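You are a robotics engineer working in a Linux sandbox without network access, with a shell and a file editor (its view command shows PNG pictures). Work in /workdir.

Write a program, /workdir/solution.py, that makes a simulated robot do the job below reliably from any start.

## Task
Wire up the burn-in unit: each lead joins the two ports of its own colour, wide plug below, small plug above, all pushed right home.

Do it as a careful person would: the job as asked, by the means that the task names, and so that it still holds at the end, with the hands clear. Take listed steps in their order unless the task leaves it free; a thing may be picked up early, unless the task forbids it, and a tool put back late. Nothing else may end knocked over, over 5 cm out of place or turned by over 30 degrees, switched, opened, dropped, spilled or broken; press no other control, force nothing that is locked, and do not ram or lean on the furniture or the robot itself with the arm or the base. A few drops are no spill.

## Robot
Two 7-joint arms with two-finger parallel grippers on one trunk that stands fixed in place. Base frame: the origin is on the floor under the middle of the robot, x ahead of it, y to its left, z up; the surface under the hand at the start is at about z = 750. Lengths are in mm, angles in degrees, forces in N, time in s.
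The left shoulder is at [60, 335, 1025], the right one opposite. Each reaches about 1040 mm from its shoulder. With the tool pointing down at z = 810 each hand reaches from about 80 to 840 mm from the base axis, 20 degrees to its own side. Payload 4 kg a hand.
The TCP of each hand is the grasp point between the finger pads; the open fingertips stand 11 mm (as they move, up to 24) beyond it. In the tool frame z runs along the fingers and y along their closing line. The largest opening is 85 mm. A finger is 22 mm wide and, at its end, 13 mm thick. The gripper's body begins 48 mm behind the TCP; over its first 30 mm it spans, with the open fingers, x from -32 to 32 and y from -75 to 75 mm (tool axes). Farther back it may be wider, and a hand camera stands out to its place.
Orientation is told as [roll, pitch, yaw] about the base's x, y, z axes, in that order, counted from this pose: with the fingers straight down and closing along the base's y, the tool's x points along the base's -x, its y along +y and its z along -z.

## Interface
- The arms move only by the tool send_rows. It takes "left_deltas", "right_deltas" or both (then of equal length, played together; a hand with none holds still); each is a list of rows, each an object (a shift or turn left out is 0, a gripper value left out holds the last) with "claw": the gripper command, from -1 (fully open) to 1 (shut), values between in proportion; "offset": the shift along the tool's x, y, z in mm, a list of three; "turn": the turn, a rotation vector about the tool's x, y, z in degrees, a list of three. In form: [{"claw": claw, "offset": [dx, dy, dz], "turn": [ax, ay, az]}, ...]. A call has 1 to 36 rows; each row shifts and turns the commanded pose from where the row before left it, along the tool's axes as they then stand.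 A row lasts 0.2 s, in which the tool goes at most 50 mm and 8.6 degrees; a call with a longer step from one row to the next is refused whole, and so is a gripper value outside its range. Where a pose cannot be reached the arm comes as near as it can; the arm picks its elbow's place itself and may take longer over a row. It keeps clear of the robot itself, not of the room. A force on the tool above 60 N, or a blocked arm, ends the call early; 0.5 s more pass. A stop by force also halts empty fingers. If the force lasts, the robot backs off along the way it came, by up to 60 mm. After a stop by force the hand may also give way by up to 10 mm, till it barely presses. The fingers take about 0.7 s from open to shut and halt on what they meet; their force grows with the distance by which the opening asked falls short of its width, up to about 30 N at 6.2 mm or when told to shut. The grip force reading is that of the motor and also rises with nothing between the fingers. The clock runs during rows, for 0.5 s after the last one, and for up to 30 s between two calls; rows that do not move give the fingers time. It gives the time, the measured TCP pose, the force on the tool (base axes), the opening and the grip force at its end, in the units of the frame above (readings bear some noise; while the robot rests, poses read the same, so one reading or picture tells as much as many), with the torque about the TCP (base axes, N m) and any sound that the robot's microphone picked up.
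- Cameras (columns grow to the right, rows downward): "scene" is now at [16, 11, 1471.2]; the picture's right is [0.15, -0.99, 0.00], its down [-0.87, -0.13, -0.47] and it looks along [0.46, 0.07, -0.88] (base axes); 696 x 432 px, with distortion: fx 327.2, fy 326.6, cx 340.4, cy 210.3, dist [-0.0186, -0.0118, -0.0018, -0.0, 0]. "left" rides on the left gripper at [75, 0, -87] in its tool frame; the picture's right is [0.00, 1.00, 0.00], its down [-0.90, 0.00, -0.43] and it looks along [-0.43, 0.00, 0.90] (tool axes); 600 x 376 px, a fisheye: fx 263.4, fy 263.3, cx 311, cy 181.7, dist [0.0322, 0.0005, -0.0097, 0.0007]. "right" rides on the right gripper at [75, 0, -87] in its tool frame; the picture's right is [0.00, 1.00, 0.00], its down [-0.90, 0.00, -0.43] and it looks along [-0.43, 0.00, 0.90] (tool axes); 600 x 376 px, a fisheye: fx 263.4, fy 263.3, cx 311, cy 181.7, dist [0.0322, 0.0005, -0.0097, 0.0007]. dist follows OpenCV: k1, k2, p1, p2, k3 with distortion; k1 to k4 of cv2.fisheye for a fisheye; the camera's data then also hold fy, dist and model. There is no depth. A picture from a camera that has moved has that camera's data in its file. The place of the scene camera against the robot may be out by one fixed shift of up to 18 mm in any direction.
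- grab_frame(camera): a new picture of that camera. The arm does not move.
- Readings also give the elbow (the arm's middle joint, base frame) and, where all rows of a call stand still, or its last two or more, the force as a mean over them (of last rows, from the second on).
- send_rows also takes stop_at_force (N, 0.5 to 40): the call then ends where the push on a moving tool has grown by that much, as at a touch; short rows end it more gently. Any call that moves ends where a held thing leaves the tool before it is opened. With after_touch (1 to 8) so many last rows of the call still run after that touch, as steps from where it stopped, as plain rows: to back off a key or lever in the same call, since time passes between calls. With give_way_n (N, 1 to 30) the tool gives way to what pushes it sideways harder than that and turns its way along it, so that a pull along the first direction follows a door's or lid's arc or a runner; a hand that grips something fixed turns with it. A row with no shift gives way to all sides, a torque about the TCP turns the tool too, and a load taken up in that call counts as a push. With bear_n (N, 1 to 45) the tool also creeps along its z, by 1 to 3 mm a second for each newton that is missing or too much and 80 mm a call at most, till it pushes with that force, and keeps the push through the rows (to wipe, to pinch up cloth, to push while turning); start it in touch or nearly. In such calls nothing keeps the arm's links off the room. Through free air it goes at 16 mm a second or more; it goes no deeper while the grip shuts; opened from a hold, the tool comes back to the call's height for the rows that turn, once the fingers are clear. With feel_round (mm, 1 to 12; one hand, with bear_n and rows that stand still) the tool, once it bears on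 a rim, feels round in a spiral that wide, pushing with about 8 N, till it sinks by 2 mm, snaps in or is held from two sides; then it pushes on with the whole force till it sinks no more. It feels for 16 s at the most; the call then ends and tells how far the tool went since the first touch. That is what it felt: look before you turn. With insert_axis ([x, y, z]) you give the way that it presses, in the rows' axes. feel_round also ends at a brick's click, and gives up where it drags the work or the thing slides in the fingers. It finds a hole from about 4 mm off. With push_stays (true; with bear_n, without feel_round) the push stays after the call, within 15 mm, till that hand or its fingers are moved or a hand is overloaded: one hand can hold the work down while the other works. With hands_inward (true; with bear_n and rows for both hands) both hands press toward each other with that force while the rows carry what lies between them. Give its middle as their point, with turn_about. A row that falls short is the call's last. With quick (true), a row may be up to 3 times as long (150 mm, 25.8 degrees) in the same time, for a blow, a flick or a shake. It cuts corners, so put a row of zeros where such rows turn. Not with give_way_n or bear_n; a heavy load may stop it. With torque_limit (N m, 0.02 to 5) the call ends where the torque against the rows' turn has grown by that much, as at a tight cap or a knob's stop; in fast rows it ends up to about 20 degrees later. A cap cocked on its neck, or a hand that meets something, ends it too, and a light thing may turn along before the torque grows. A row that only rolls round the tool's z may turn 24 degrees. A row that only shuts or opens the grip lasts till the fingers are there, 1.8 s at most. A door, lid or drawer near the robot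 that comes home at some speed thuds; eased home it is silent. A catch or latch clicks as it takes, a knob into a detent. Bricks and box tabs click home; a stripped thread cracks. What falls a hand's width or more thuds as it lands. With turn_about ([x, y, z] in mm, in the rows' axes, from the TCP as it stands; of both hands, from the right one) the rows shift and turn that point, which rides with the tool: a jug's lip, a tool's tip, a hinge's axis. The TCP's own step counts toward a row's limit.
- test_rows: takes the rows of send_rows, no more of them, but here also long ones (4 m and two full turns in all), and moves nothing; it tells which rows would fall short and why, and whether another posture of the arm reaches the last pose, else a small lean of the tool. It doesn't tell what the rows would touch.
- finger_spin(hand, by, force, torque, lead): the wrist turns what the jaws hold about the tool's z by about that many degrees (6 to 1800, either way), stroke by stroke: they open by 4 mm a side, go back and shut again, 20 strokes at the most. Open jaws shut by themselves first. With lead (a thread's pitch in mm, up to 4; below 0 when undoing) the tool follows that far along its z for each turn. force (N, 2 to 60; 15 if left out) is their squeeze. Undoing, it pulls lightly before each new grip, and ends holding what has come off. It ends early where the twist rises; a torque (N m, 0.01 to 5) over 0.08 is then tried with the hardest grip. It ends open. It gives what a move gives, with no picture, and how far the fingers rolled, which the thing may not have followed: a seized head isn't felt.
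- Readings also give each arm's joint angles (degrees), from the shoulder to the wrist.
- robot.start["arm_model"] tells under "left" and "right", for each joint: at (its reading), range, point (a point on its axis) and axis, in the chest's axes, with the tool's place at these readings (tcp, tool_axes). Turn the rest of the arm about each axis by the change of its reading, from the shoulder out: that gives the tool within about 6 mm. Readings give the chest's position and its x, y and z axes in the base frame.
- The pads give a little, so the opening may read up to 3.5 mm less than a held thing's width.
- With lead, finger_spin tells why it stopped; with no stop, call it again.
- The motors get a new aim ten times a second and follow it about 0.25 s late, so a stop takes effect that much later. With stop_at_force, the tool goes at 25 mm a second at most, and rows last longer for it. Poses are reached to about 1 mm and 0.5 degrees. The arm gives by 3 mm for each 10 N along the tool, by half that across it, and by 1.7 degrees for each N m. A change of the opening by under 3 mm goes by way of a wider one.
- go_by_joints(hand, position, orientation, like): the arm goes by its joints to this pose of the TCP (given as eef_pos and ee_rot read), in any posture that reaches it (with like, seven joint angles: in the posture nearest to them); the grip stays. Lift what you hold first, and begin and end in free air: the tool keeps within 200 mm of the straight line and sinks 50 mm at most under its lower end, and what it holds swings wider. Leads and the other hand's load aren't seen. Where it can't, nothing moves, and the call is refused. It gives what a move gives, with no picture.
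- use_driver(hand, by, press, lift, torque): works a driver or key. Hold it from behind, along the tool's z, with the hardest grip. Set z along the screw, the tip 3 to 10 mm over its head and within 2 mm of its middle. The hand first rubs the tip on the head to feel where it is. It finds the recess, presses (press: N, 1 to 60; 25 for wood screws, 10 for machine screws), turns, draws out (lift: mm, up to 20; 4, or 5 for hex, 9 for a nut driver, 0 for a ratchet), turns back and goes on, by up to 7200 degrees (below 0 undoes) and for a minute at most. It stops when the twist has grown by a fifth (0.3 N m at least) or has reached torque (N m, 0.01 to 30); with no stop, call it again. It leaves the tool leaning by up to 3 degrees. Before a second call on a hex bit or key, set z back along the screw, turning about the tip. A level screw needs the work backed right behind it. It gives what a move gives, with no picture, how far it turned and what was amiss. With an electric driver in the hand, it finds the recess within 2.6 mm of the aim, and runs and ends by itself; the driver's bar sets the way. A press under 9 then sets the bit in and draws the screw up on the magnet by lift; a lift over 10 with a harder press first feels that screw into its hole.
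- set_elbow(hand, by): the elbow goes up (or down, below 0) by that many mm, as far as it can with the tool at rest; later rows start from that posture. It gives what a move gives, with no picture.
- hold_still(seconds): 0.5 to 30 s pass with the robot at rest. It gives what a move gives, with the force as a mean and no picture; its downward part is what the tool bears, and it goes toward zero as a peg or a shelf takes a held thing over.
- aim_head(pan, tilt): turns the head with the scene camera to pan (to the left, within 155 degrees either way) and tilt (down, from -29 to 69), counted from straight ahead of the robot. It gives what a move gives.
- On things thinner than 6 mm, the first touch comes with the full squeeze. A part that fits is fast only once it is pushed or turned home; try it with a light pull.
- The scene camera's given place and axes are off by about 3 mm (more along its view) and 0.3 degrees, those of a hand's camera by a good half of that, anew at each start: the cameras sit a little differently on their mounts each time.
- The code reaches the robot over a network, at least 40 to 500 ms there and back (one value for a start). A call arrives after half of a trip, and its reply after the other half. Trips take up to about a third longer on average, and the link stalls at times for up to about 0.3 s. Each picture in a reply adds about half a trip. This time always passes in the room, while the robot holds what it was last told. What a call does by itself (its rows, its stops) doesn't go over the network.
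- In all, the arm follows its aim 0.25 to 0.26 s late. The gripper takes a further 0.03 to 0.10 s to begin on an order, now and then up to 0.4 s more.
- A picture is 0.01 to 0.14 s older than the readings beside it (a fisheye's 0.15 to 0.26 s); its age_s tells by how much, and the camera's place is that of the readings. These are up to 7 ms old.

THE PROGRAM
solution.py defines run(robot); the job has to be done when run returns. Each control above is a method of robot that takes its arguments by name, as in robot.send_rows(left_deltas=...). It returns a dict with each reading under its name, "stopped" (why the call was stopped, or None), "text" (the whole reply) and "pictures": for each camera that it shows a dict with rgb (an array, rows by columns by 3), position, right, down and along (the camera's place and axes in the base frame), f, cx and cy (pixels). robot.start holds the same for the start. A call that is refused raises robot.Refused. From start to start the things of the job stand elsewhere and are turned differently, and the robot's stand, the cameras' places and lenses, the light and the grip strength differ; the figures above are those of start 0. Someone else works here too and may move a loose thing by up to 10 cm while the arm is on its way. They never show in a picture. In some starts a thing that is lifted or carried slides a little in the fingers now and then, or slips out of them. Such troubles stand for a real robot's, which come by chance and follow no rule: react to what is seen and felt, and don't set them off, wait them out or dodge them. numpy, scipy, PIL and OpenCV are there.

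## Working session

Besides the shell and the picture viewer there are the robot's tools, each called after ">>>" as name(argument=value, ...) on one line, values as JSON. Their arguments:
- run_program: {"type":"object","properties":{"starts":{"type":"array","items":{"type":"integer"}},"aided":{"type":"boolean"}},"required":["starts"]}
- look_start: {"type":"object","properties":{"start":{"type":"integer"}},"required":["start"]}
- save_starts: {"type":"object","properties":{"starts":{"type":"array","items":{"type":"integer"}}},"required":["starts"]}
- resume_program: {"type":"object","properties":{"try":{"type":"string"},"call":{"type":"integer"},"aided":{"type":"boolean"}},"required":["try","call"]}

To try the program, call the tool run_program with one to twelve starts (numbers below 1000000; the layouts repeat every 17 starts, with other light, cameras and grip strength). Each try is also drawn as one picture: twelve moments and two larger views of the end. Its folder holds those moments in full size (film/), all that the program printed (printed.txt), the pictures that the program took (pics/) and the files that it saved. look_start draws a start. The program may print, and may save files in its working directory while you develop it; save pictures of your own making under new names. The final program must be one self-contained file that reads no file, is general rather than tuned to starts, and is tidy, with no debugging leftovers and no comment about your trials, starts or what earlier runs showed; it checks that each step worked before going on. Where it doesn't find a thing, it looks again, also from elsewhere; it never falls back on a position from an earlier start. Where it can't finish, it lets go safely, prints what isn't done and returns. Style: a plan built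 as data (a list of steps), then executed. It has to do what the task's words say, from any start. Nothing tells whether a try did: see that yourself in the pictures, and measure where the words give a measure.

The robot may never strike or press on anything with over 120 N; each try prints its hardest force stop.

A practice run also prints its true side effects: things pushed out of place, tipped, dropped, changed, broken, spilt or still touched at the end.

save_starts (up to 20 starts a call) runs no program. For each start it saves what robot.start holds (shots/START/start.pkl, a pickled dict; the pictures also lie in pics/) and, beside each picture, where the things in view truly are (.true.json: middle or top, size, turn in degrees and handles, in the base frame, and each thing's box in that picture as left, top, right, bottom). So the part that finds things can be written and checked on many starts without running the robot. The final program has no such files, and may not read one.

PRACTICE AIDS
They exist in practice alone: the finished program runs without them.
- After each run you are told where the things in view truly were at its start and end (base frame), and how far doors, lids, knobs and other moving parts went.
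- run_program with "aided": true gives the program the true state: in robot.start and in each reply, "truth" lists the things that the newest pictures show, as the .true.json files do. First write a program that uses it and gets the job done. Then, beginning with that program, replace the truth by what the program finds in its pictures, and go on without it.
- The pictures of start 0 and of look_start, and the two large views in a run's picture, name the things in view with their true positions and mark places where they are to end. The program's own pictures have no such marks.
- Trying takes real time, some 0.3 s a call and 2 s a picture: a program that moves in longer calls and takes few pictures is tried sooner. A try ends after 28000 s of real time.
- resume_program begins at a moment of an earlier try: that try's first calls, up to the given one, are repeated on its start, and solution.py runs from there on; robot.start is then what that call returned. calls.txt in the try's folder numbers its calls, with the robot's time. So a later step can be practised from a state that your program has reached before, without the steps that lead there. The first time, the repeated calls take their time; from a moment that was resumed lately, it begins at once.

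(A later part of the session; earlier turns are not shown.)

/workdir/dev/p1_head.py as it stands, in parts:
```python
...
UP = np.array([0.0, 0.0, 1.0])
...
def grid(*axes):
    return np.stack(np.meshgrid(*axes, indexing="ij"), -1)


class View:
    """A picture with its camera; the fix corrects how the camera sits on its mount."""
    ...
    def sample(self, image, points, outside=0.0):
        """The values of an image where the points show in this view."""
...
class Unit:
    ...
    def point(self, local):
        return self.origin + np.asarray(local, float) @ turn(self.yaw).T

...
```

View /workdir/v/a.png

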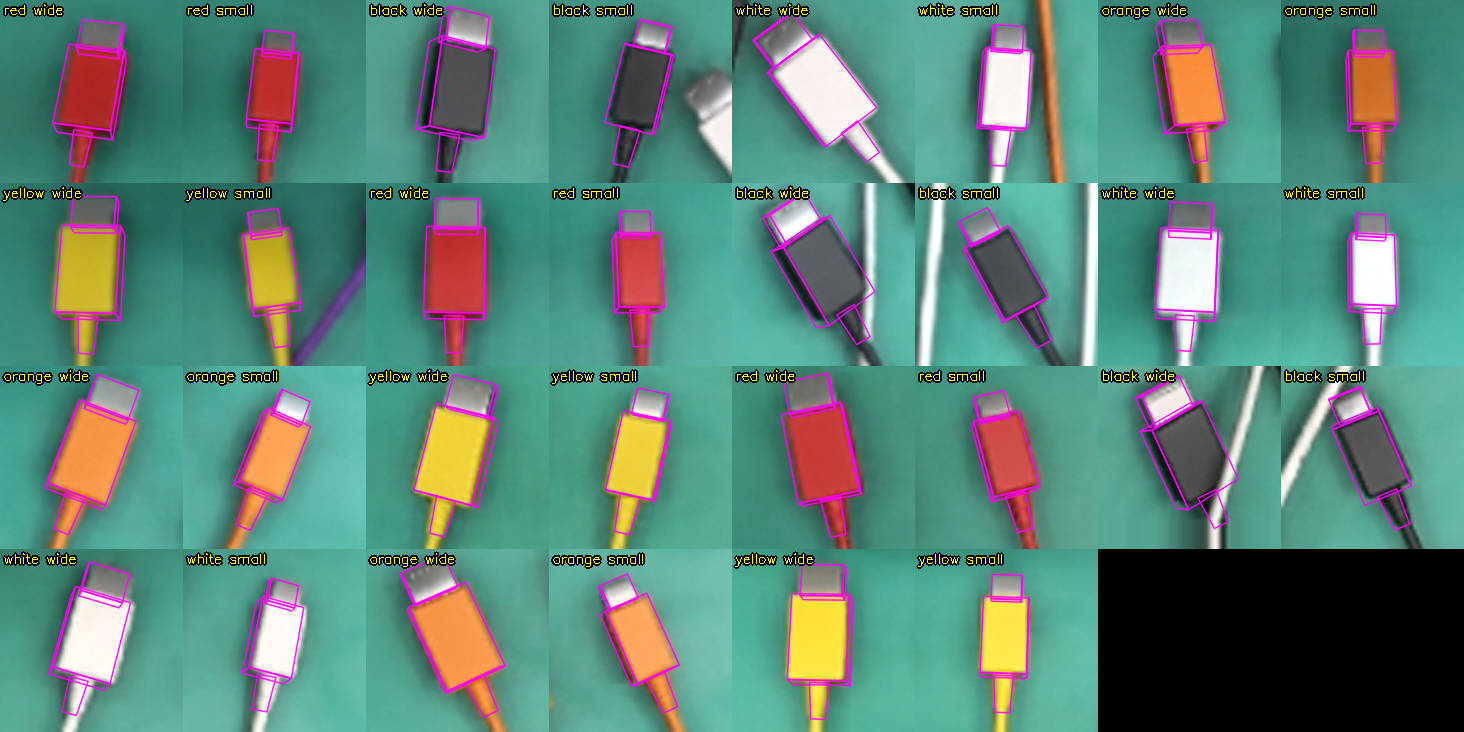

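```bash
cd /workdir; ls; ls dev runs; cat dev/p1_head.py
```

```text
dev
pics
runs
shots
solution.py
start0
v
dev:
base.py
collect.py
mont.py
p1_head.py
p2_cal.py
p3_plug.py
p5_hand.py
rect.py
t_cal.py
t_cal2.py
t_col.py
t_plug.py
t_unit.py
tri.py

runs:
002_start1
003_start0
004_start0
005_start0
006_start0
007_start11
007_start4
007_start5
"""Wire up the burn-in unit: every lead into the two ports of its colour.

The unit is found with the head camera and measured with the hand cameras. The
plan is a list of steps, one for each plug. A step finds its plug, works out a
grip that keeps clear of the other cables, pushes the plug home and checks it.
Lengths are in mm, angles in degrees and forces in N, in the base frame.
"""
from dataclasses import dataclass, field
from functools import cached_property

import cv2
import numpy as np
from scipy.ndimage import distance_transform_edt, maximum_filter
from scipy.optimize import least_squares, linear_sum_assignment
from scipy.spatial.transform import Rotation
from scipy.special import expit

TABLE_Z = 750.0
MAT = np.array([72.0, 157.0, 138.0])
COLOURS = {
    "red": (182, 58, 55), "orange": (232, 133, 50), "yellow": (238, 215, 60),
    "green": (85, 185, 88), "blue": (78, 118, 210), "purple": (150, 92, 195),
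    "white": (228, 228, 224), "black": (52, 53, 55),
}
HUES = {  # middle, half range, least saturation
    "red": (358, 14, 0.42), "orange": (26, 12, 0.5), "yellow": (54, 14, 0.5),
    "green": (118, 22, 0.38), "blue": (222, 18, 0.42), "purple": (277, 25, 0.33),
}
NAMES = list(COLOURS)
BARE, OTHER = 8, 9

# The unit, in its own frame: x into it, y to the left, z up from the table.
PORT_Y = 245.0 - 70.0 * np.arange(8)
PORT_XZ = {"wide": (0.0, 32.0), "small": (55.0, 92.0)}
LABEL_HALF = (21.0, 15.0)
UNIT_HALF_WIDTH = 292.0
UNIT_TIERS = ((0.0, 58.0), (55.0, 118.0))
PORTS = np.array([[x, y, z] for x, z in PORT_XZ.values() for y in PORT_Y])

# The plugs, as length, width and height.
BODY = {"wide": np.array([24.0, 16.0, 8.0]), "small": np.array([21.0, 12.3, 6.5])}
SHELL = {"wide": np.array([9.0, 12.0, 4.5]), "small": np.array([7.0, 8.3, 2.5])}
RELIEF_LENGTH = 10.0

TOOL_DOWN = np.diag([-1.0, 1.0, -1.0])
UP = np.array([0.0, 0.0, 1.0])


# ---------------------------------------------------------------- geometry

def turn(yaw=0.0, pitch=0.0, roll=0.0):
    return Rotation.from_euler("xyz", [roll, pitch, yaw], degrees=True).as_matrix()


def tool_pose(yaw=0.0, pitch=0.0, roll=0.0):
    return turn(yaw, pitch, roll) @ TOOL_DOWN


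def wrap(angle):
    return (angle + 180.0) % 360.0 - 180.0


def heading(vector):
    return float(np.degrees(np.arctan2(vector[1], vector[0])))


def grid(*axes):
    return np.stack(np.meshgrid(*axes, indexing="ij"), -1)


class View:
    """A picture with its camera; the fix corrects how the camera sits on its mount."""

    def __init__(self, picture, fix=np.zeros(6)):
        self.picture = picture
        self.rgb = picture["rgb"]
        axes = np.stack([picture["right"], picture["down"], picture["along"]], 1)
        self.centre = picture["position"] + axes @ fix[:3]
        self.axes = axes @ Rotation.from_rotvec(fix[3:], degrees=True).as_matrix()

    def project(self, points):
        x, y, z = np.moveaxis((points - self.centre) @ self.axes, -1, 0)
        lens, k = self.picture, self.picture["dist"]
        if lens["model"] == "fisheye":
            r = np.maximum(np.hypot(x, y), 1e-9)
            t = np.arctan2(r, z)
            t2 = t * t
            scale = t * (1 + t2 * (k[0] + t2 * (k[1] + t2 * (k[2] + t2 * k[3])))) / r
            a, b = x * scale, y * scale
        else:
            x, y = x / np.maximum(z, 1.0), y / np.maximum(z, 1.0)
            r2 = np.minimum(x * x + y * y, 3.0)
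            scale = 1 + r2 * (k[0] + r2 * (k[1] + r2 * k[4]))
            a = x * scale + 2 * k[2] * x * y + k[3] * (r2 + 2 * x * x)
            b = y * scale + k[2] * (r2 + 2 * y * y) + 2 * k[3] * x * y
        return np.stack([lens["f"] * a + lens["cx"], lens["fy"] * b + lens["cy"]], -1)

    def sample(self, image, points, outside=0.0):
        """The values of an image where the points show in this view."""
        uv = self.project(points).astype(np.float32)
        flat = uv.reshape(-1, 2)
        padded = np.resize(flat, (-(-len(flat) // 1000), 1000, 2))
        values = cv2.remap(image.astype(np.float32), padded, None, cv2.INTER_LINEAR,
                           borderMode=cv2.BORDER_CONSTANT, borderValue=(outside,) * 4)
        return values.reshape(-1, *image.shape[2:])[:len(flat)].reshape(uv.shape[:-1] + image.shape[2:])

    @cached_property
    def balanced(self):
        """The picture with its light and colour cast taken out by way of the mat."""
        image = self.rgb.astype(np.float32)
        hue, saturation, value = cv2.split(cv2.cvtColor(image / 255, cv2.COLOR_RGB2HSV))
        mat = (np.abs(hue - 168) < 20) & (saturation > 0.35) & (value > 0.2)
        if mat.sum() < 500:
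            return image
        gain = MAT / np.median(image[mat], 0)
        return image * (gain[1] * (gain / gain[1]) ** [0.6, 1.0, 1.0]).astype(np.float32)

    @cached_property
    def classes(self):
        """For each pixel the index of its lead colour, or BARE for the mat, or OTHER."""
        smooth = cv2.GaussianBlur(self.balanced, (0, 0), 0.5)
        hue, saturation, value = cv2.split(cv2.cvtColor(smooth / 255, cv2.COLOR_RGB2HSV))
        classes = np.full(hue.shape, OTHER, np.uint8)
        classes[(np.abs(hue - 167) < 19) & (saturation > 0.36)] = BARE
        classes[(saturation < 0.22) & (value > 0.58)] = NAMES.index("white")
        classes[(saturation < 0.36) & (value < 0.36)] = NAMES.index("black")
        for name, (middle, half, least) in HUES.items():
            classes[(np.abs(wrap(hue - middle)) < half) & (saturation > least) & (value > 0.18)] = NAMES.index(name)
        return classes

    @cached_property
    def open_sight(self):
        """The pixels that neither the lens's rim nor the open fingers cover."""
        rows, columns = np.indices(self.rgb.shape[:2])
        rows, columns = rows - self.picture["cy"], columns - self.picture["cx"]
        between = (np.abs(columns) < 72) & (rows < 130)
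        return (np.hypot(rows, columns) < 270) & ((rows < 24) | between)


# ---------------------------------------------------------------- the unit

@dataclass
class Unit:
    origin: np.ndarray
    yaw: float
    slots: dict = field(default_factory=dict)

    def point(self, local):
        return self.origin + np.asarray(local, float) @ turn(self.yaw).T

    def local(self, point):
        return (point - self.origin) @ turn(self.yaw)

    def port(self, colour, kind):
        x, z = PORT_XZ[kind]
        return self.point([x, PORT_Y[self.slots[colour, kind]], z])


def find_unit(view):
    """The pose at which two rows of eight labels stand out best from a plain face."""
    step, low = 2.0, np.array([150.0, -800.0])
    plane = grid(np.arange(low[0], 1000, step), np.arange(low[1], 800, step))
    maps = []
    for _, z in PORT_XZ.values():
        points = np.dstack([plane, np.full(plane.shape[:2], TABLE_Z + z)])
        colour = np.log(cv2.blur(view.sample(view.rgb, points), (7, 3)) + 25.0)
        maps.append(colour - 0.7 * colour.mean(-1, keepdims=True))

    def scores(poses):
        cos, sin = np.cos(np.radians(poses[:, 2])), np.sin(np.radians(poses[:, 2]))

        def colour_at(tier, x, y):
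            at = np.stack([poses[:, 0] + cos * x - sin * y, poses[:, 1] + sin * x + cos * y])
            i, j = np.rint((at - low[:, None]) / step).astype(int)
            return maps[tier][i.clip(0, plane.shape[0] - 1), j.clip(0, plane.shape[1] - 1)]

        total = np.zeros(len(poses))
        for k, (x, y, _) in enumerate(PORTS):
            left, right, face, beyond = (colour_at(k // 8, x, y + dy) for dy in (11, -11, 32, -36))
            contrast = np.minimum(np.linalg.norm(left - face, axis=1), np.linalg.norm(right - face, axis=1))
            total += np.minimum(contrast, 0.6) - 0.7 * (np.ptp(face, axis=1) + np.ptp(beyond, axis=1))
        return total / len(PORTS)

    poses = grid(np.arange(350, 800, 6.0), np.arange(-300, 300, 8.0), np.arange(-30, 30.1, 1.5)).reshape(-1, 3)
    best = poses[scores(poses).argmax()]
    poses = best + grid(np.arange(-8, 8.1), np.arange(-10, 10.1), np.arange(-2, 2.1, 0.25)).reshape(-1, 3)
    score = scores(poses)
    if score.max() < 0.12:
        return None
    x, y, yaw = poses[score > score.max() - 0.02].mean(0)
    return Unit(np.array([x, y, TABLE_Z]), yaw)


def find_label(view, unit, port, reach):
    """The pixel of a label's middle, found from its four edges, or None if it is hidden."""
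    step = 0.5
    ys = np.arange(-LABEL_HALF[0] - reach - 2, LABEL_HALF[0] + reach + 2.1, step)
    zs = np.arange(-LABEL_HALF[1] - reach - 2, LABEL_HALF[1] + reach + 2.1, step)
    points = unit.point(port + grid([0.0], ys, zs)[0])
    uv = view.project(points)
    size = np.linalg.norm(uv[0, 0] - uv[0, -1]) / np.ptp(zs), np.linalg.norm(uv[0, 0] - uv[-1, 0]) / np.ptp(ys)
    if min(size) < 0.45 or (np.abs(uv - [300, 188]) > [250, 186]).any():
        return None
    patch = cv2.GaussianBlur(view.sample(view.rgb, points), (0, 0), 1.0)
    half = [int(h / step) for h in LABEL_HALF]
    across = np.linalg.norm(cv2.blur(np.gradient(patch, axis=0), (2 * half[1] - 11, 1)), axis=2)
    upward = np.linalg.norm(cv2.blur(np.gradient(patch, axis=1), (1, 2 * half[0] - 11)), axis=2)
    i, j = slice(half[0], -half[0]), slice(half[1], -half[1])
    edges = np.stack([across[2 * half[0]:, j], across[:-2 * half[0], j],
                      upward[i, 2 * half[1]:], upward[i, :-2 * half[1]]])
    score = np.sqrt(edges).sum(0)
    a, b = np.unravel_index(score.argmax(), score.shape)
    if not (0 < a < score.shape[0] - 1 and 0 < b < score.shape[1] - 1):
        return None
    if edges[:, a, b].min() < max(2.0, 0.3 * edges[:, a, b].max()):
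        return None
    da = 0.5 * (score[a + 1, b] - score[a - 1, b]) / (2 * score[a, b] - score[a + 1, b] - score[a - 1, b])
    db = 0.5 * (score[a, b + 1] - score[a, b - 1]) / (2 * score[a, b] - score[a, b + 1] - score[a, b - 1])
    shift = [0.0, ys[a + half[0]] + da * step, zs[b + half[1]] + db * step]
    return view.project(unit.point(port + shift))
```

```bash
cd /workdir; cat dev/p2_cal.py; cat dev/p3_plug.py
```

```text
def measure_unit(pictures, unit):
    """Fit the unit's place on the table and the camera's seat on its mount to the labels."""

    def unpack(x):
        return Unit(unit.origin + [x[0], x[1], 0.0], unit.yaw + x[2]), x[3:]

    def errors(x):
        moved, fix = unpack(x)
        return np.concatenate([View(picture, fix).project(moved.point(ports)) - pixels
                               for picture, ports, pixels in sightings]).ravel()

    x = np.zeros(9)
    spread = np.array([20.0, 20.0, 3.0, 2.0, 2.0, 4.0, 0.2, 0.2, 0.2])
    for reach in (27.0, 6.0, 3.0):
        moved, fix = unpack(x)
        sightings = []
        for picture in pictures:
            found = [(port, find_label(View(picture, fix), moved, port, reach)) for port in PORTS]
            found = [pair for pair in found if pair[1] is not None]
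            if found:
                sightings.append((picture, *map(np.array, zip(*found))))
        if sum(len(ports) for _, ports, _ in sightings) < 8:
            return None
        for scale in (reach / 2, 0.7):
            x = least_squares(lambda x: np.concatenate([errors(x), 0.5 * x / spread]), x,
                              loss="cauchy", f_scale=scale).x
    miss = np.hypot(*errors(x).reshape(-1, 2).T)
    if (miss < 1.5).sum() < max(16, 0.7 * len(miss)):
        return None
    return unpack(x)


def read_port_colours(views, unit):
    """Which port of each row has which colour."""
    slots = {}
    spots = grid([0.0], [-16.0, -12.0, 12.0, 16.0], [-8.0, 0.0, 8.0]).reshape(-1, 3)
    face = grid([0.0], [25.0, 28.0], [-8.0, 0.0, 8.0]).reshape(-1, 3)
    wanted = np.log(np.array(list(COLOURS.values())) / 165.0 + 0.1)
    for kind, ports in zip(PORT_XZ, PORTS.reshape(2, 8, 3)):
        cost = np.zeros((8, 8))
        for i, port in enumerate(ports):
            shades = [np.median(view.sample(view.rgb, unit.point(port + spots)), 0)
                      / (np.median(view.sample(view.rgb, unit.point(port + face)), 0) + 1)
                      for view in views if find_label(view, unit, port, 3.0) is not None]
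            if shades:
                cost[i] = np.linalg.norm(np.log(np.median(shades, 0) + 0.2) - wanted, axis=1)
        for i, j in zip(*linear_sum_assignment(cost)):
            slots[NAMES[j], kind] = int(i)
    return slots


# ---------------------------------------------------------------- the plugs

@dataclass
class Plug:
    """A plug's body: its middle, and axes with x towards the tip and y across its width."""
    colour: str
    kind: str
    centre: np.ndarray
    axes: np.ndarray
    score: float = 0.0

    @property
    def yaw(self):
        return heading(self.axes[:, 0])

    @property
    def pitch(self):
        return -float(np.degrees(np.arcsin(self.axes[2, 0])))

    @property
    def roll(self):
        return float(np.degrees(np.arctan2(self.axes[2, 1], self.axes[2, 2])) + 90.0) % 180.0 - 90.0

    def point(self, local):
        return self.centre + np.asarray(local, float) @ self.axes.T


def plug_template(length, width, shell):
    """Points of a plug seen from above: where its colour must show, must not, and where metal is."""
    half = length / 2
    body = grid(np.linspace(1.5 - half, half - 1.5, 7), np.linspace(1.3 - width / 2, width / 2 - 1.3, 4))
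    tail = grid(-half - np.array([2.0, 4.0, 6.0, 8.0, 10.0, 13.0]), [0.0])
    sides = grid(np.linspace(1.5 - half, half - 1.5, 6), [-width / 2 - 1.7, width / 2 + 1.7])
    ends = np.concatenate([grid([-half - 3, -half - 7], [-5.5, 5.5]).reshape(-1, 2),
                           grid([half + shell + 3, half + shell + 6], [-1.5, 1.5]).reshape(-1, 2)])
    metal = grid([half + 2.5, half + shell - 2], [-2.0, 0.0, 2.0])
    return [part.reshape(-1, 2) for part in (body, tail, sides, ends, metal)]


def spot_plugs(views, colour, area, heights):
    """Rough poses of whatever looks like a plug of this colour at the area's points, best first."""
    index = NAMES.index(colour)
    own = [np.where(v.open_sight, np.where(v.classes == index, 1.0, 0.35 * (v.classes != BARE)), np.nan) for v in views]
    grey = [np.where(v.open_sight, (v.classes >= NAMES.index("white")) & (v.classes != BARE), np.nan) for v in views]

    def evidence(images, points):
        values = np.array([v.sample(image, points, np.nan) for v, image in zip(views, images)])
        known = np.isfinite(values)
        mean = np.where(known, values, 0.0).sum(0) / np.maximum(known.sum(0), 1)
        return 0.5 * (mean + np.minimum(mean, np.where(known, values, 1.0).min(0)))

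    disc = cv2.getStructuringElement(cv2.MORPH_ELLIPSE, (5, 5)).astype(np.float32)
    layers = np.array([cv2.filter2D(evidence(own, area + h * UP), -1, disc / disc.sum()) for h in heights])
    layers = np.array([cv2.GaussianBlur(layer, (0, 0), 1.5) - 0.0008 * h for layer, h in zip(layers, heights)])
    blobs = layers.max(0)
    peaks = np.argwhere((blobs == maximum_filter(blobs, 7)) & (blobs > 0.48))
    peaks = sorted(map(tuple, peaks), key=lambda at: -blobs[at])[:12]

    yaws = np.arange(-180.0, 180.0, 7.5)
    spins = np.array([turn(yaw)[:2, :2] for yaw in yaws])
    shifts = grid(np.arange(-7, 7.1, 2), np.arange(-3, 3.1, 1.0)).reshape(-1, 2)
    patch = grid(np.arange(-45.0, 45.1, 0.5), np.arange(-45.0, 45.1, 0.5), [0.0])[:, :, 0]
    found = []
    for at in peaks:
        seed = area[at] + heights[layers[(slice(None), *at)].argmax()] * UP
        colours, metals = evidence(own, seed + patch), evidence(grey, seed + patch)
        for kind, roll in (("wide", 0), ("small", 0), ("wide", 90), ("small", 90)):
            parts = plug_template(BODY[kind][0], BODY[kind][2 if roll else 1], SHELL[kind][0])
            means = []
            for part, image in zip(parts, (colours, colours, colours, colours, metals)):
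                xy = np.einsum("yij,spj->yspi", spins, shifts[:, None] + part)
                i, j = np.moveaxis(np.rint(2 * xy + 90).astype(int), -1, 0)
                means.append(image[i, j].mean(-1))
            score = 1.3 * means[0] + 0.45 * means[1] - 0.8 * means[2] - 0.6 * means[3] + 0.25 * means[4] - 1.0
            y, s = np.unravel_index(score.argmax(), score.shape)
            centre = seed + np.append(spins[y] @ shifts[s], 0.0)
            found.append(Plug(colour, kind, centre, turn(yaws[y], 0.0, roll), score.max() - 0.12 * bool(roll)))
    return sorted((plug for plug in found if plug.score > 0.2), key=lambda plug: -plug.score)


BOX_CORNERS = grid([-0.5, 0.5], [-0.5, 0.5], [-0.5, 0.5]).reshape(8, 3)
BOX_FACES = np.array([[0, 1, 3, 2], [4, 6, 7, 5], [0, 4, 5, 1], [2, 3, 7, 6], [0, 2, 6, 4], [1, 5, 7, 3]])


def quad_cover(quads, pixels, blur):
    """How much of each pixel each quadrangle covers; those that face away cover nothing."""
    edges = np.roll(quads, -1, 1) - quads
    normals = edges[..., ::-1] * [1.0, -1.0] / (np.linalg.norm(edges, axis=2, keepdims=True) + 1e-9)
    inside = expit((normals @ pixels.T - (normals * quads).sum(-1, keepdims=True)) / blur)
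    return (inside[:, 0] + inside[:, 2] - 1).clip(0) * (inside[:, 1] + inside[:, 3] - 1).clip(0)


def plug_outline(plug, view):
    """The faces of body, shell and strain relief that the view shows, as pixel quadrangles."""
    body, shell = BODY[plug.kind], SHELL[plug.kind]
    eye = (view.centre - plug.centre) @ plug.axes
    facing = BOX_FACES[[0, 2, 4] + (eye > 0)]
    across = np.cross(eye, [1.0, 0.0, 0.0])
    across /= np.linalg.norm(across)
    root, end = np.array([-body[0] / 2, 0, 0]), np.array([-body[0] / 2 - RELIEF_LENGTH, 0, 0])
    relief = [root + 2.6 * across, end + 2.0 * across, end - 2.0 * across, root - 2.6 * across]
    quads = np.concatenate([(BOX_CORNERS * body)[facing],
                            (BOX_CORNERS * shell + [(body[0] + shell[0]) / 2, 0, 0])[facing], [relief]])
    return view.project(plug.point(quads))


def fit_plug(guesses, views, free=(True,) * 6):
    """Fit each guess to the views' pixels; the best fit, scored by the share of pixels it explains."""
    index = NAMES.index(guesses[0].colour)
    along_mat = np.outer(MAT, MAT) / (MAT @ MAT)
    whiten = np.eye(3) - 0.55 * along_mat
    crops = []
    for view in views:
        region = np.zeros(view.classes.shape, np.uint8)
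        for guess in guesses:
            cv2.fillConvexPoly(region, cv2.convexHull(plug_outline(guess, view).reshape(-1, 2).astype(np.int32)), 1)
        region = (cv2.dilate(region, np.ones((7, 7))) > 0) & view.open_sight
        foreign = cv2.morphologyEx(((view.classes < NAMES.index("white")) & (view.classes != index)).astype(np.uint8),
                                   cv2.MORPH_OPEN, np.ones((2, 2)))
        region &= cv2.dilate(foreign, np.ones((3, 3))) == 0
        own = region & (view.classes == index)
        if own.sum() > 30:
            behind = region & (view.classes == BARE)
            behind = behind if behind.sum() > 30 else region & ~own
            crops.append((view, np.argwhere(region)[:, ::-1].astype(float), view.balanced[region] @ whiten,
                          np.median(view.balanced[own], 0) @ whiten, np.median(view.balanced[behind], 0) @ whiten))
    if not crops:
        return None
    metal = np.full(3, 120.0) @ whiten

    def errors(plug, shifts):
        out = []
        for (view, pixels, seen, own, behind), shift in zip(crops, shifts):
            cover = quad_cover(plug_outline(plug, view) + shift, pixels, 0.42)
            body = cover[:3].sum(0).clip(0, 1)
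            relief = cover[6] * (1 - cover[1:3].sum(0).clip(0, 1))
            shell = cover[3:6].sum(0).clip(0, 1) * (1 - body)
            cover[0] *= 1 - relief
            bare = (1 - cover[:3].sum(0) - relief - shell).clip(0)
            shares = np.stack([*cover[:3], relief, shell, bare])
            tints = np.array([own, own, own, own, metal, behind])
            normal = (shares @ shares.T) * (tints @ tints.T)
            ridge = 3.0 * np.diag((tints * tints).sum(1))
            shades = np.linalg.solve(normal + ridge, ((shares @ seen) * tints).sum(1) + ridge.diagonal() * 0.85)
            shades = shades.clip([0.3, 0.3, 0.3, 0.6, 0.3, 0.6], [1.4, 1.4, 1.4, 1.4, 2.2, 1.4])
            miss = (seen - shares.T @ (shades[:, None] * tints)) / (0.22 * np.linalg.norm(own - behind) + 4.0)
            size = (miss * miss).sum(1, keepdims=True)
            out.append(miss / np.sqrt(1 + size))
        return np.concatenate(out)

    def moved(guess, x):
        x = x[:6] * free
        return Plug(guess.colour, guess.kind, guess.centre + guess.axes @ x[:3],
                    guess.axes @ Rotation.from_rotvec(x[3:], degrees=True).as_matrix())

    fits = []
    spread = np.array([4.0, 4.0, 4.0, 4.0, 3.0, 10.0] + [0.25] * 2 * len(crops))
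    for guess in guesses:
        x = least_squares(lambda x: np.append(errors(moved(guess, x), x[6:].reshape(-1, 2)), 0.5 * x / spread),
                          np.zeros(len(spread)), x_scale=spread, method="lm", max_nfev=12 * len(spread), ftol=1e-3).x
        plug = moved(guess, x)
        plug.score = 1.0 - (errors(plug, x[6:].reshape(-1, 2)) ** 2).sum(1).mean()
        fits.append(plug)
    return max(fits, key=lambda plug: plug.score)
```

```bash
cd /workdir; cat dev/p5_hand.py; cat dev/collect.py; cat dev/t_plug.py; cat dev/mont.py; ls runs/007_start5
```

```text
# ---------------------------------------------------------------- the hands

class Hand:
    """One arm with its gripper and camera."""

    def __init__(self, robot, name, heard):
        self.robot, self.name, self.heard = robot, name, heard
        self.side = 1.0 if name == "left" else -1.0
        self.fix = np.zeros(6)
        self.note(robot.start)

    def note(self, reply, target=None):
        """Take in a reply, and keep track of the pose that the arm is being told to hold."""
        self.stopped = reply["stopped"]
        self.position = np.array(reply[self.name + "_eef_pos"], float)
        self.axes = tool_pose(*reply[self.name + "_ee_rot"][::-1])
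        self.width = reply[self.name + "_width"]
        self.force = np.array(reply.get(self.name + "_mean force", reply[self.name + "_force"]), float)
        self.joints = np.array(reply[self.name + "_joint angles"], float)
        self.sounds = " ".join(line for line in reply["text"].splitlines() if line.startswith("heard"))
        self.heard.append(self.sounds)
        self.aim = self.position, self.axes
        if target is not None and not self.stopped:
            miss = self.position - target[0]
            if np.linalg.norm(self.force) > 3.5:
                self.aim = target
            elif np.linalg.norm(miss) < 2.0:
                self.aim = target[0] + 0.3 * miss, self.axes

    def rows(self, poses, step):
        rows, (position, axes) = [], self.aim
        for to_position, to_axes in poses:
            shift = to_position - position
            twist = Rotation.from_matrix(axes.T @ to_axes).as_rotvec(degrees=True)
            count = int(np.ceil(max(1, np.linalg.norm(shift) / step, np.linalg.norm(twist) / 8.0)))
            for i in range(count):
                now = axes @ Rotation.from_rotvec(twist * i / count, degrees=True).as_matrix()
                rows.append({"offset": (shift @ now / count).tolist(), "turn": (twist / count).tolist()})
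            position, axes = to_position, to_axes
        return rows

    def send(self, rows, target=None, **options):
        for first in range(0, len(rows), 36):
            reply = self.robot.send_rows(**{self.name + "_deltas": rows[first:first + 36]}, **options)
            self.note(reply, target)
            if self.stopped:
                return False
        return True

    def move(self, *poses, step=45.0, opening=None, rest=0, **options):
        """Go through the poses, each (position, axes); False if the move was stopped."""
        rows = self.rows(poses, step) + [{} for _ in range(rest)]
        if opening is not None:
            rows[0]["claw"] = 1.0 - opening / 42.5
        return self.send(rows, poses[-1], **options)

    def set_opening(self, opening):
        self.send([{"claw": 1.0 - opening / 42.5}], self.aim)

    def look(self):
        return View(self.robot.grab_frame(camera=self.name)["pictures"][self.name], self.fix)

import pickle
def run(robot):
    heard = []
    hands = [Hand(robot, n, heard) for n in ("left", "right")]
    def park(h): h.move((np.array([300, 420*h.side, 1080.]), tool_pose(30*h.side)))
    for h in hands: park(h)
    robot.aim_head(pan=0, tilt=58)
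    robot.hold_still(seconds=0.5)
    scene = robot.grab_frame(camera="scene")["pictures"]["scene"]
    unit = find_unit(View(scene)); print(unit)
    out = dict(scene=scene, unit=(unit.origin, unit.yaw), cal={}, high=[], near=[], truth=robot.start.get("truth"))
    for h in hands:
        s = h.side; out["cal"][h.name] = []
        for x, y, z, yaw, pitch in [(-70, 170, 170, 0, -20), (-70, 170, 130, 35, -20), (-70, 130, 130, -35, -20), (-60, 100, 110, 0, -40), (-70, 100, 110, 0, 0)]:
            h.move((unit.point([x, y*s, z]), tool_pose(unit.yaw + yaw*s, pitch)), rest=1)
            out["cal"][h.name].append(h.look().picture); print(h.position, h.joints)
        for y in (40, 150, 260):
            for dx, dy, z in ((-40, 40, 120), (-40, -40, 120), (-100, 0, 100)):
                h.move((unit.point([dx, (y+dy)*s, z]), tool_pose(unit.yaw)), rest=1)
                out["near"].append((h.name, h.look().picture))
        h.move((unit.point([-90, 150*s, 220]), tool_pose(unit.yaw)), rest=1)
        out["high"].append((h.name, h.look().picture))
        park(h)
    pickle.dump(out, open("data.pkl", "wb"))
import sys,pickle,time; sys.path.insert(0,'dev')
exec(''.join(open(f'dev/{f}.py').read() for f in ('p1_head','p2_cal','p3_plug')))
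from mont import *
np.set_printoptions(precision=1,suppress=True,linewidth=200)
ims=[];labs=[];E=[]
for st in (5,11,4):
    d=pickle.load(open(f'runs/007_start{st}/data.pkl','rb')); o,y,F=pickle.load(open(f'runs/007_start{st}/cal.pkl','rb'))
    u=Unit(o,y); T={t['name']:t for t in d['truth']}
    for name,t in T.items():
        if 'plug' not in name: continue
        col,kind,_=name.split(); c=np.array(t['centre']); yl=u.local(c)[1]
        k=int(np.argmin(np.abs(np.array([40,150,260,-40,-150,-260])-yl)))
        views=[View(p,F[h]) for h,p in d['near'][3*k:3*k+3]]
        t0=time.time()
        area=u.point(grid(np.arange(-230,-8,2.),np.arange(yl-100,yl+100,2.),[0.])[:,:,0])
        g=spot_plugs(views,col,area,[5,12,20,30,42]); t1=time.time()
        near=[p for p in g if np.linalg.norm(p.centre-c)<16]
        if not near: print(st,name,'MISSED'); continue
        p=fit_plug([q for q in near if q.score>near[0].score-0.25][:3],views)
        mid=p.point([SHELL[p.kind][0]/2,0,0]); dy=(p.yaw-t['yaw']-90+90)%180-90
        print(st,name,[(q.kind[0],int(q.roll),round(q.score,2)) for q in near[:2]],'far %.2f'%max([q.score for q in g if all(np.linalg.norm(q.centre-np.array(T[f'{col} {kk} plug']['centre']))>16 for kk in BODY)]+[0]),'->',p.kind,(mid-c)@turn(p.yaw),'yaw %.1f pitch %.1f (%d) roll %.1f sc %.2f'%(dy,p.pitch,t['tilt']-90,p.roll,p.score),'%.1f %.1f'%(t1-t0,time.time()-t1))
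        E.append(list((mid-c)@turn(p.yaw))+[dy,p.pitch,p.roll])
        v=views[0]; q=plug_outline(p,v); cc=v.project(p.centre).astype(int)
        im=cv2.resize(cv2.getRectSubPix(v.rgb,(61,61),(float(cc[0]),float(cc[1]))),None,fx=3,fy=3,interpolation=cv2.INTER_CUBIC)
        cv2.polylines(im,list(((q-cc+30.5)*3*16-8).astype(np.int32)),True,(255,0,255),1,cv2.LINE_AA,4); ims.append(im[::-1,::-1]); labs.append(name[:-5])
print(np.mean(E,0),np.std(E,0))
mont(ims,8,'v/a.png',labs)
import cv2,numpy as np
def mont(ims,cols,path,labels=None):
    h=max(i.shape[0] for i in ims); w=max(i.shape[1] for i in ims)
    out=np.zeros((h*((len(ims)+cols-1)//cols),w*cols,3),np.uint8)
    for k,i in enumerate(ims):
        i=np.ascontiguousarray(i).copy()
        if i.ndim==2: i=cv2.cvtColor(i,cv2.COLOR_GRAY2RGB)
        if labels: cv2.putText(i,str(labels[k]),(3,14),0,0.45,(0,0,0),3); cv2.putText(i,str(labels[k]),(3,14),0,0.45,(255,255,0),1)
        out[k//cols*h:k//cols*h+i.shape[0],k%cols*w:k%cols*w+i.shape[1]]=i
    cv2.imwrite(path,out[...,::-1])
cal.pkl
calls.txt
data.pkl
film
film.png
pics
printed.txt
solution.py
```

```bash
cd /workdir; python3 -c "
import sys; sys.path.insert(0,'dev')
from mont import *
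ims=[];labs=[]
for s in range(17):
    im=cv2.imread(f'shots/{s}/pics/000_scene.png')
    if im is None:
        import glob; print(glob.glob(f'shots/{s}/*'),glob.glob(f'shots/{s}/pics/*')); break
    print(im.shape)
"; ls shots/0 shots/0/pics; ls runs/007_start5/pics | head -50; cat runs/007_start5/printed.txt | head -30
```

```text
(432, 696, 3)
(432, 696, 3)
(432, 696, 3)
(432, 696, 3)
(432, 696, 3)
(432, 696, 3)
(432, 696, 3)
(432, 696, 3)
(432, 696, 3)
(432, 696, 3)
(432, 696, 3)
(432, 696, 3)
(432, 696, 3)
(432, 696, 3)
(432, 696, 3)
(432, 696, 3)
(432, 696, 3)
shots/0:
pics
start.pkl

shots/0/pics:
000_left.json
000_left.png
000_left.true.json
000_right.json
000_right.png
000_right.true.json
000_scene.json
000_scene.png
000_scene.true.json
000_left.json
000_left.png
000_right.json
000_right.png
000_scene.json
000_scene.png
006_scene.json
006_scene.png
009_left.json
009_left.png
011_left.json
011_left.png
013_left.json
013_left.png
016_left.json
016_left.png
018_left.json
018_left.png
021_left.json
021_left.png
023_left.json
023_left.png
025_left.json
025_left.png
028_left.json
028_left.png
030_left.json
030_left.png
032_left.json
032_left.png
035_left.json
035_left.png
037_left.json
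037_left.png
039_left.json
039_left.png
041_left.json
041_left.png
045_right.json
045_right.png
048_right.json
048_right.png
050_right.json
050_right.png
053_right.json
053_right.png
055_right.json
055_right.png
057_right.json
057_right.png
Unit(origin=array([534.92      ,  41.40666667, 750.        ]), yaw=np.float64(-0.38666666666666666), slots={})
[467.9 211.  918. ] [144.6 -34.3 102.  122.3  64.3  51.4 101.6]
[464.  214.1 880.1] [164.  -35.2 119.7 119.3  64.7  56.5  62.1]
[465.8 171.7 879.5] [142.8 -47.3  98.7 124.4  72.8  47.2 130.5]
[475.8 141.7 860.3] [172.3 -48.4 112.9 136.9 109.9  69.7  46.1]
[465.8 141.4 859.7] [160.1 -58.8 100.1 103.7  60.9  74.3 103.5]
[ 466.6 -130.8  919.6] [ 37.6  18.1   5.4 114.8  17.5  31.5 133. ]
[ 462.5 -126.2  882. ] [ 51.9  27.7  17.  108.9  17.6  39.6  94.2]
[464.3 -86.8 880. ] [ 14.4  24.7 -20.5 116.6  21.3  21.1 164.2]
[473.9 -57.5 859.5] [ 87.4  40.2  51.4 125.6  18.3  -0.9 110.1]
[463.6 -58.2 859.9] [ 35.3  35.2   2.5  94.1  -2.   50.7 147.7]
```

View /workdir/runs/007_start5/film.png

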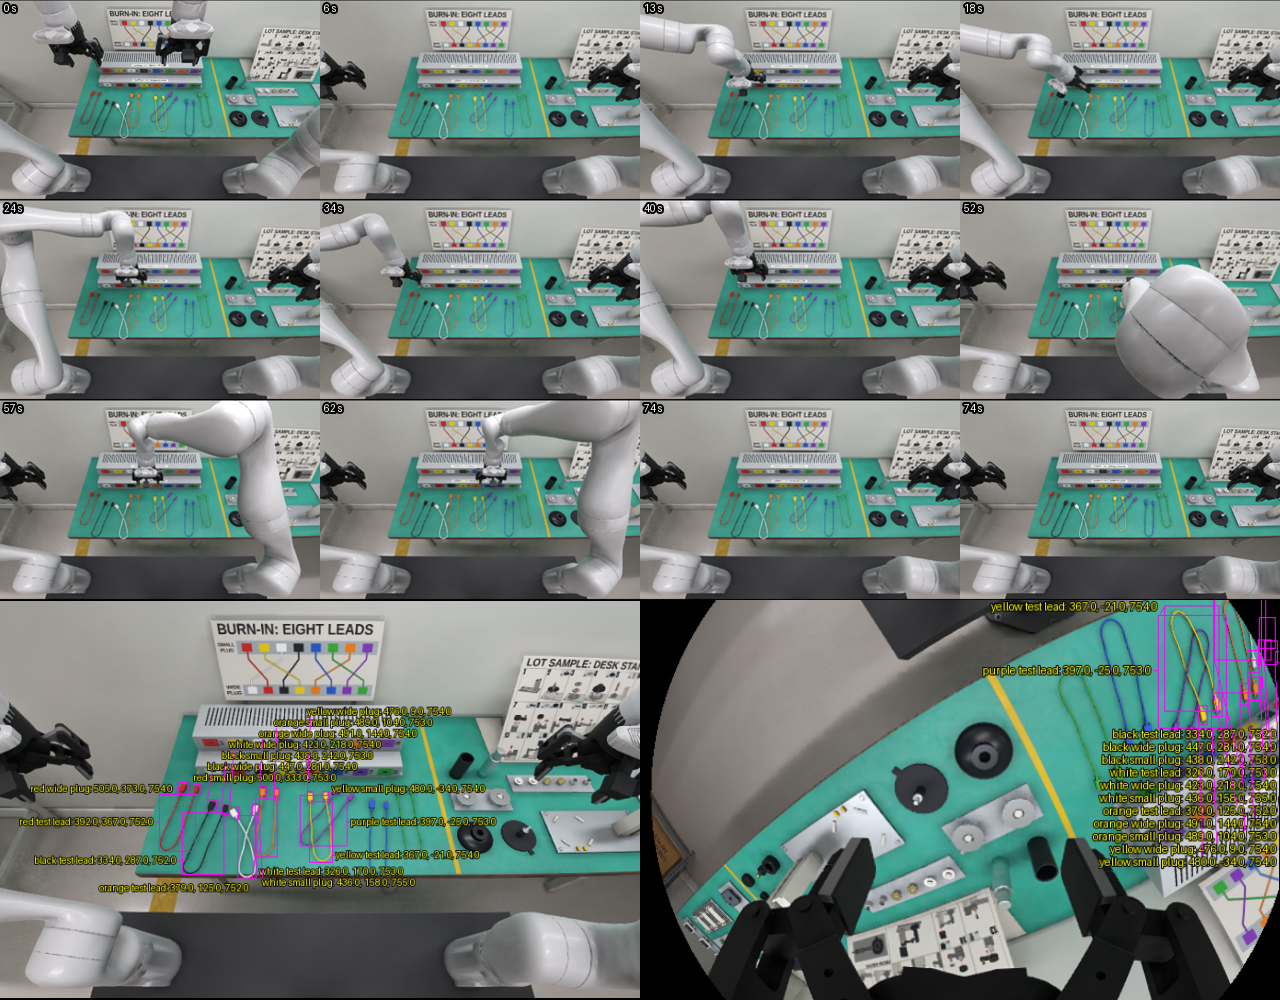

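```bash
cd /workdir; cat > dev/t_h.py <<'E'
import sys,pickle,time; sys.path.insert(0,'dev')
exec(''.join(open(f'dev/{f}.py').read() for f in ('p1_head','p2_cal','p3_plug')))
np.set_printoptions(precision=1,suppress=True,linewidth=200)
for st in (5,11,4):
    d=pickle.load(open(f'runs/007_start{st}/data.pkl','rb')); o,y,F=pickle.load(open(f'runs/007_start{st}/cal.pkl','rb'))
    u=Unit(o,y); out=[]
    for k,yl in enumerate([40,150,260,-40,-150,-260]):
        views=[View(p,F[h]) for h,p in d['near'][3*k:3*k+3]]
        area=u.point(grid(np.arange(-165,-110,.7),np.arange(yl-70,yl+70,.7),[0.])[:,:,0])
        hs=np.arange(-6,10,.25); c=[]
        for h in hs:
            a=[v.sample(v.balanced,area+h*UP) for v in views[:2]]
            a=[x-cv2.GaussianBlur(x,(0,0),8) for x in a]
            c.append(np.abs(a[0]-a[1]).mean())
        out.append(hs[np.argmin(c)])
    print(st,out,F)
print([ (t['name'],t['centre'],t.get('size')) for t in d['truth']][:5])
import json
s=pickle.load(open('shots/0/start.pkl','rb'))
for h in ('left','right'):
    m=s['arm_model'][h]; print([j['range'] for j in m['joints']] if 'joints' in m else m)
E
python3 dev/t_h.py
```

```text
5 [np.float64(2.5), np.float64(5.5), np.float64(2.25), np.float64(3.75), np.float64(1.5), np.float64(0.75)] {'left': array([ 2.4,  1.6, -0.9, -0.2, -0. , -0. ]), 'right': array([ 2.1, -2.8,  2.4, -0.1, -0.1, -0.1])}
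11 [np.float64(2.75), np.float64(3.25), np.float64(2.0), np.float64(3.5), np.float64(3.75), np.float64(5.0)] {'left': array([-0.1, -0.6, -1.1, -0.2, -0.1,  0.1]), 'right': array([ 2.2,  3. ,  0.1,  0.1, -0.1,  0.1])}
4 [np.float64(-0.75), np.float64(6.0), np.float64(3.5), np.float64(3.5), np.float64(1.75), np.float64(1.75)] {'left': array([ 1.6,  0.4, -3.1, -0.3,  0. , -0.1]), 'right': array([ 0.4,  0.4, -6.5, -0.3, -0.1,  0. ])}
[('red test lead', [455.0, 218.0, 752.0], None), ('red wide plug', [559.0, 263.0, 754.0], [16.0, 8.0, 33.0]), ('red small plug', [568.0, 224.0, 753.0], [12.0, 7.0, 28.0]), ('black test lead', [401.0, 92.0, 752.0], None), ('black wide plug', [497.0, 153.0, 754.0], [16.0, 8.0, 33.0])]
{'at': [1.38, 1.14, -9.87, 85.72, 0.19, 93.16, 168.74], 'range': [[-175.0, 175.0], [-126.0, 126.0], [-175.0, 175.0], [2.0, 145.0], [-175.0, 175.0], [-117.0, 117.0], [-175.0, 175.0]], 'point': [[60.0, 330.0, -128.4], [60.1, 335.4, 0.0], [64.5, 341.6, 210.3], [67.4, 335.3, 420.7], [270.3, 288.5, 432.2], [374.0, 267.7, 438.1], [373.9, 267.5, 270.6]], 'axis': [[0.0, 0.0, -1.0], [0.0241, 0.9997, 0.0], [0.0198, -0.0005, 0.9998], [0.1951, 0.9808, -0.0034], [0.9793, -0.1946, 0.0551], [0.1949, 0.9808, 0.0], [0.0001, 0.0, -1.0]], 'slides': [False, False, False, False, False, False, False], 'tcp': [374.0, 267.5, 128.6], 'tool_axes': [[-1.0, -0.0005, -0.0001], [-0.0005, 1.0, 0.0], [0.0001, 0.0, -1.0]]}
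{'at': [37.2, 16.32, -7.45, 80.94, 2.1, 82.88, 135.4], 'range': [[-175.0, 175.0], [-126.0, 126.0], [-175.0, 175.0], [2.0, 145.0], [-175.0, 175.0], [-117.0, 117.0], [-175.0, 175.0]], 'point': [[60.0, -330.0, -128.4], [63.3, -334.3, 0.0], [114.2, -303.6, 201.9], [156.8, -263.3, 404.0], [299.6, -113.5, 378.5], [374.3, -39.5, 365.3], [374.1, -39.4, 197.9]], 'axis': [[0.0, 0.0, 1.0], [-0.6046, 0.7965, 0.0], [-0.2238, -0.1699, -0.9597], [-0.6987, 0.7145, 0.0364], [-0.7063, -0.697, 0.1239], [-0.7024, 0.7118, 0.0], [-0.0001, -0.0001, 1.0]], 'slides': [False, False, False, False, False, False, False], 'tcp': [374.2, -39.4, 55.8], 'tool_axes': [[-1.0, -0.0004, -0.0001], [-0.0004, 1.0, 0.0001], [0.0001, 0.0001, -1.0]]}
```

>>> save_starts(starts=[17,22,39,56])

```text
shots/17: start.pkl, pics/000_scene.true.json, pics/000_right.true.json, pics/000_left.true.json
shots/22: start.pkl, pics/000_scene.true.json, pics/000_right.true.json, pics/000_left.true.json
shots/39: start.pkl, pics/000_scene.true.json, pics/000_right.true.json, pics/000_left.true.json
shots/56: start.pkl, pics/000_scene.true.json, pics/000_right.true.json, pics/000_left.true.json
```

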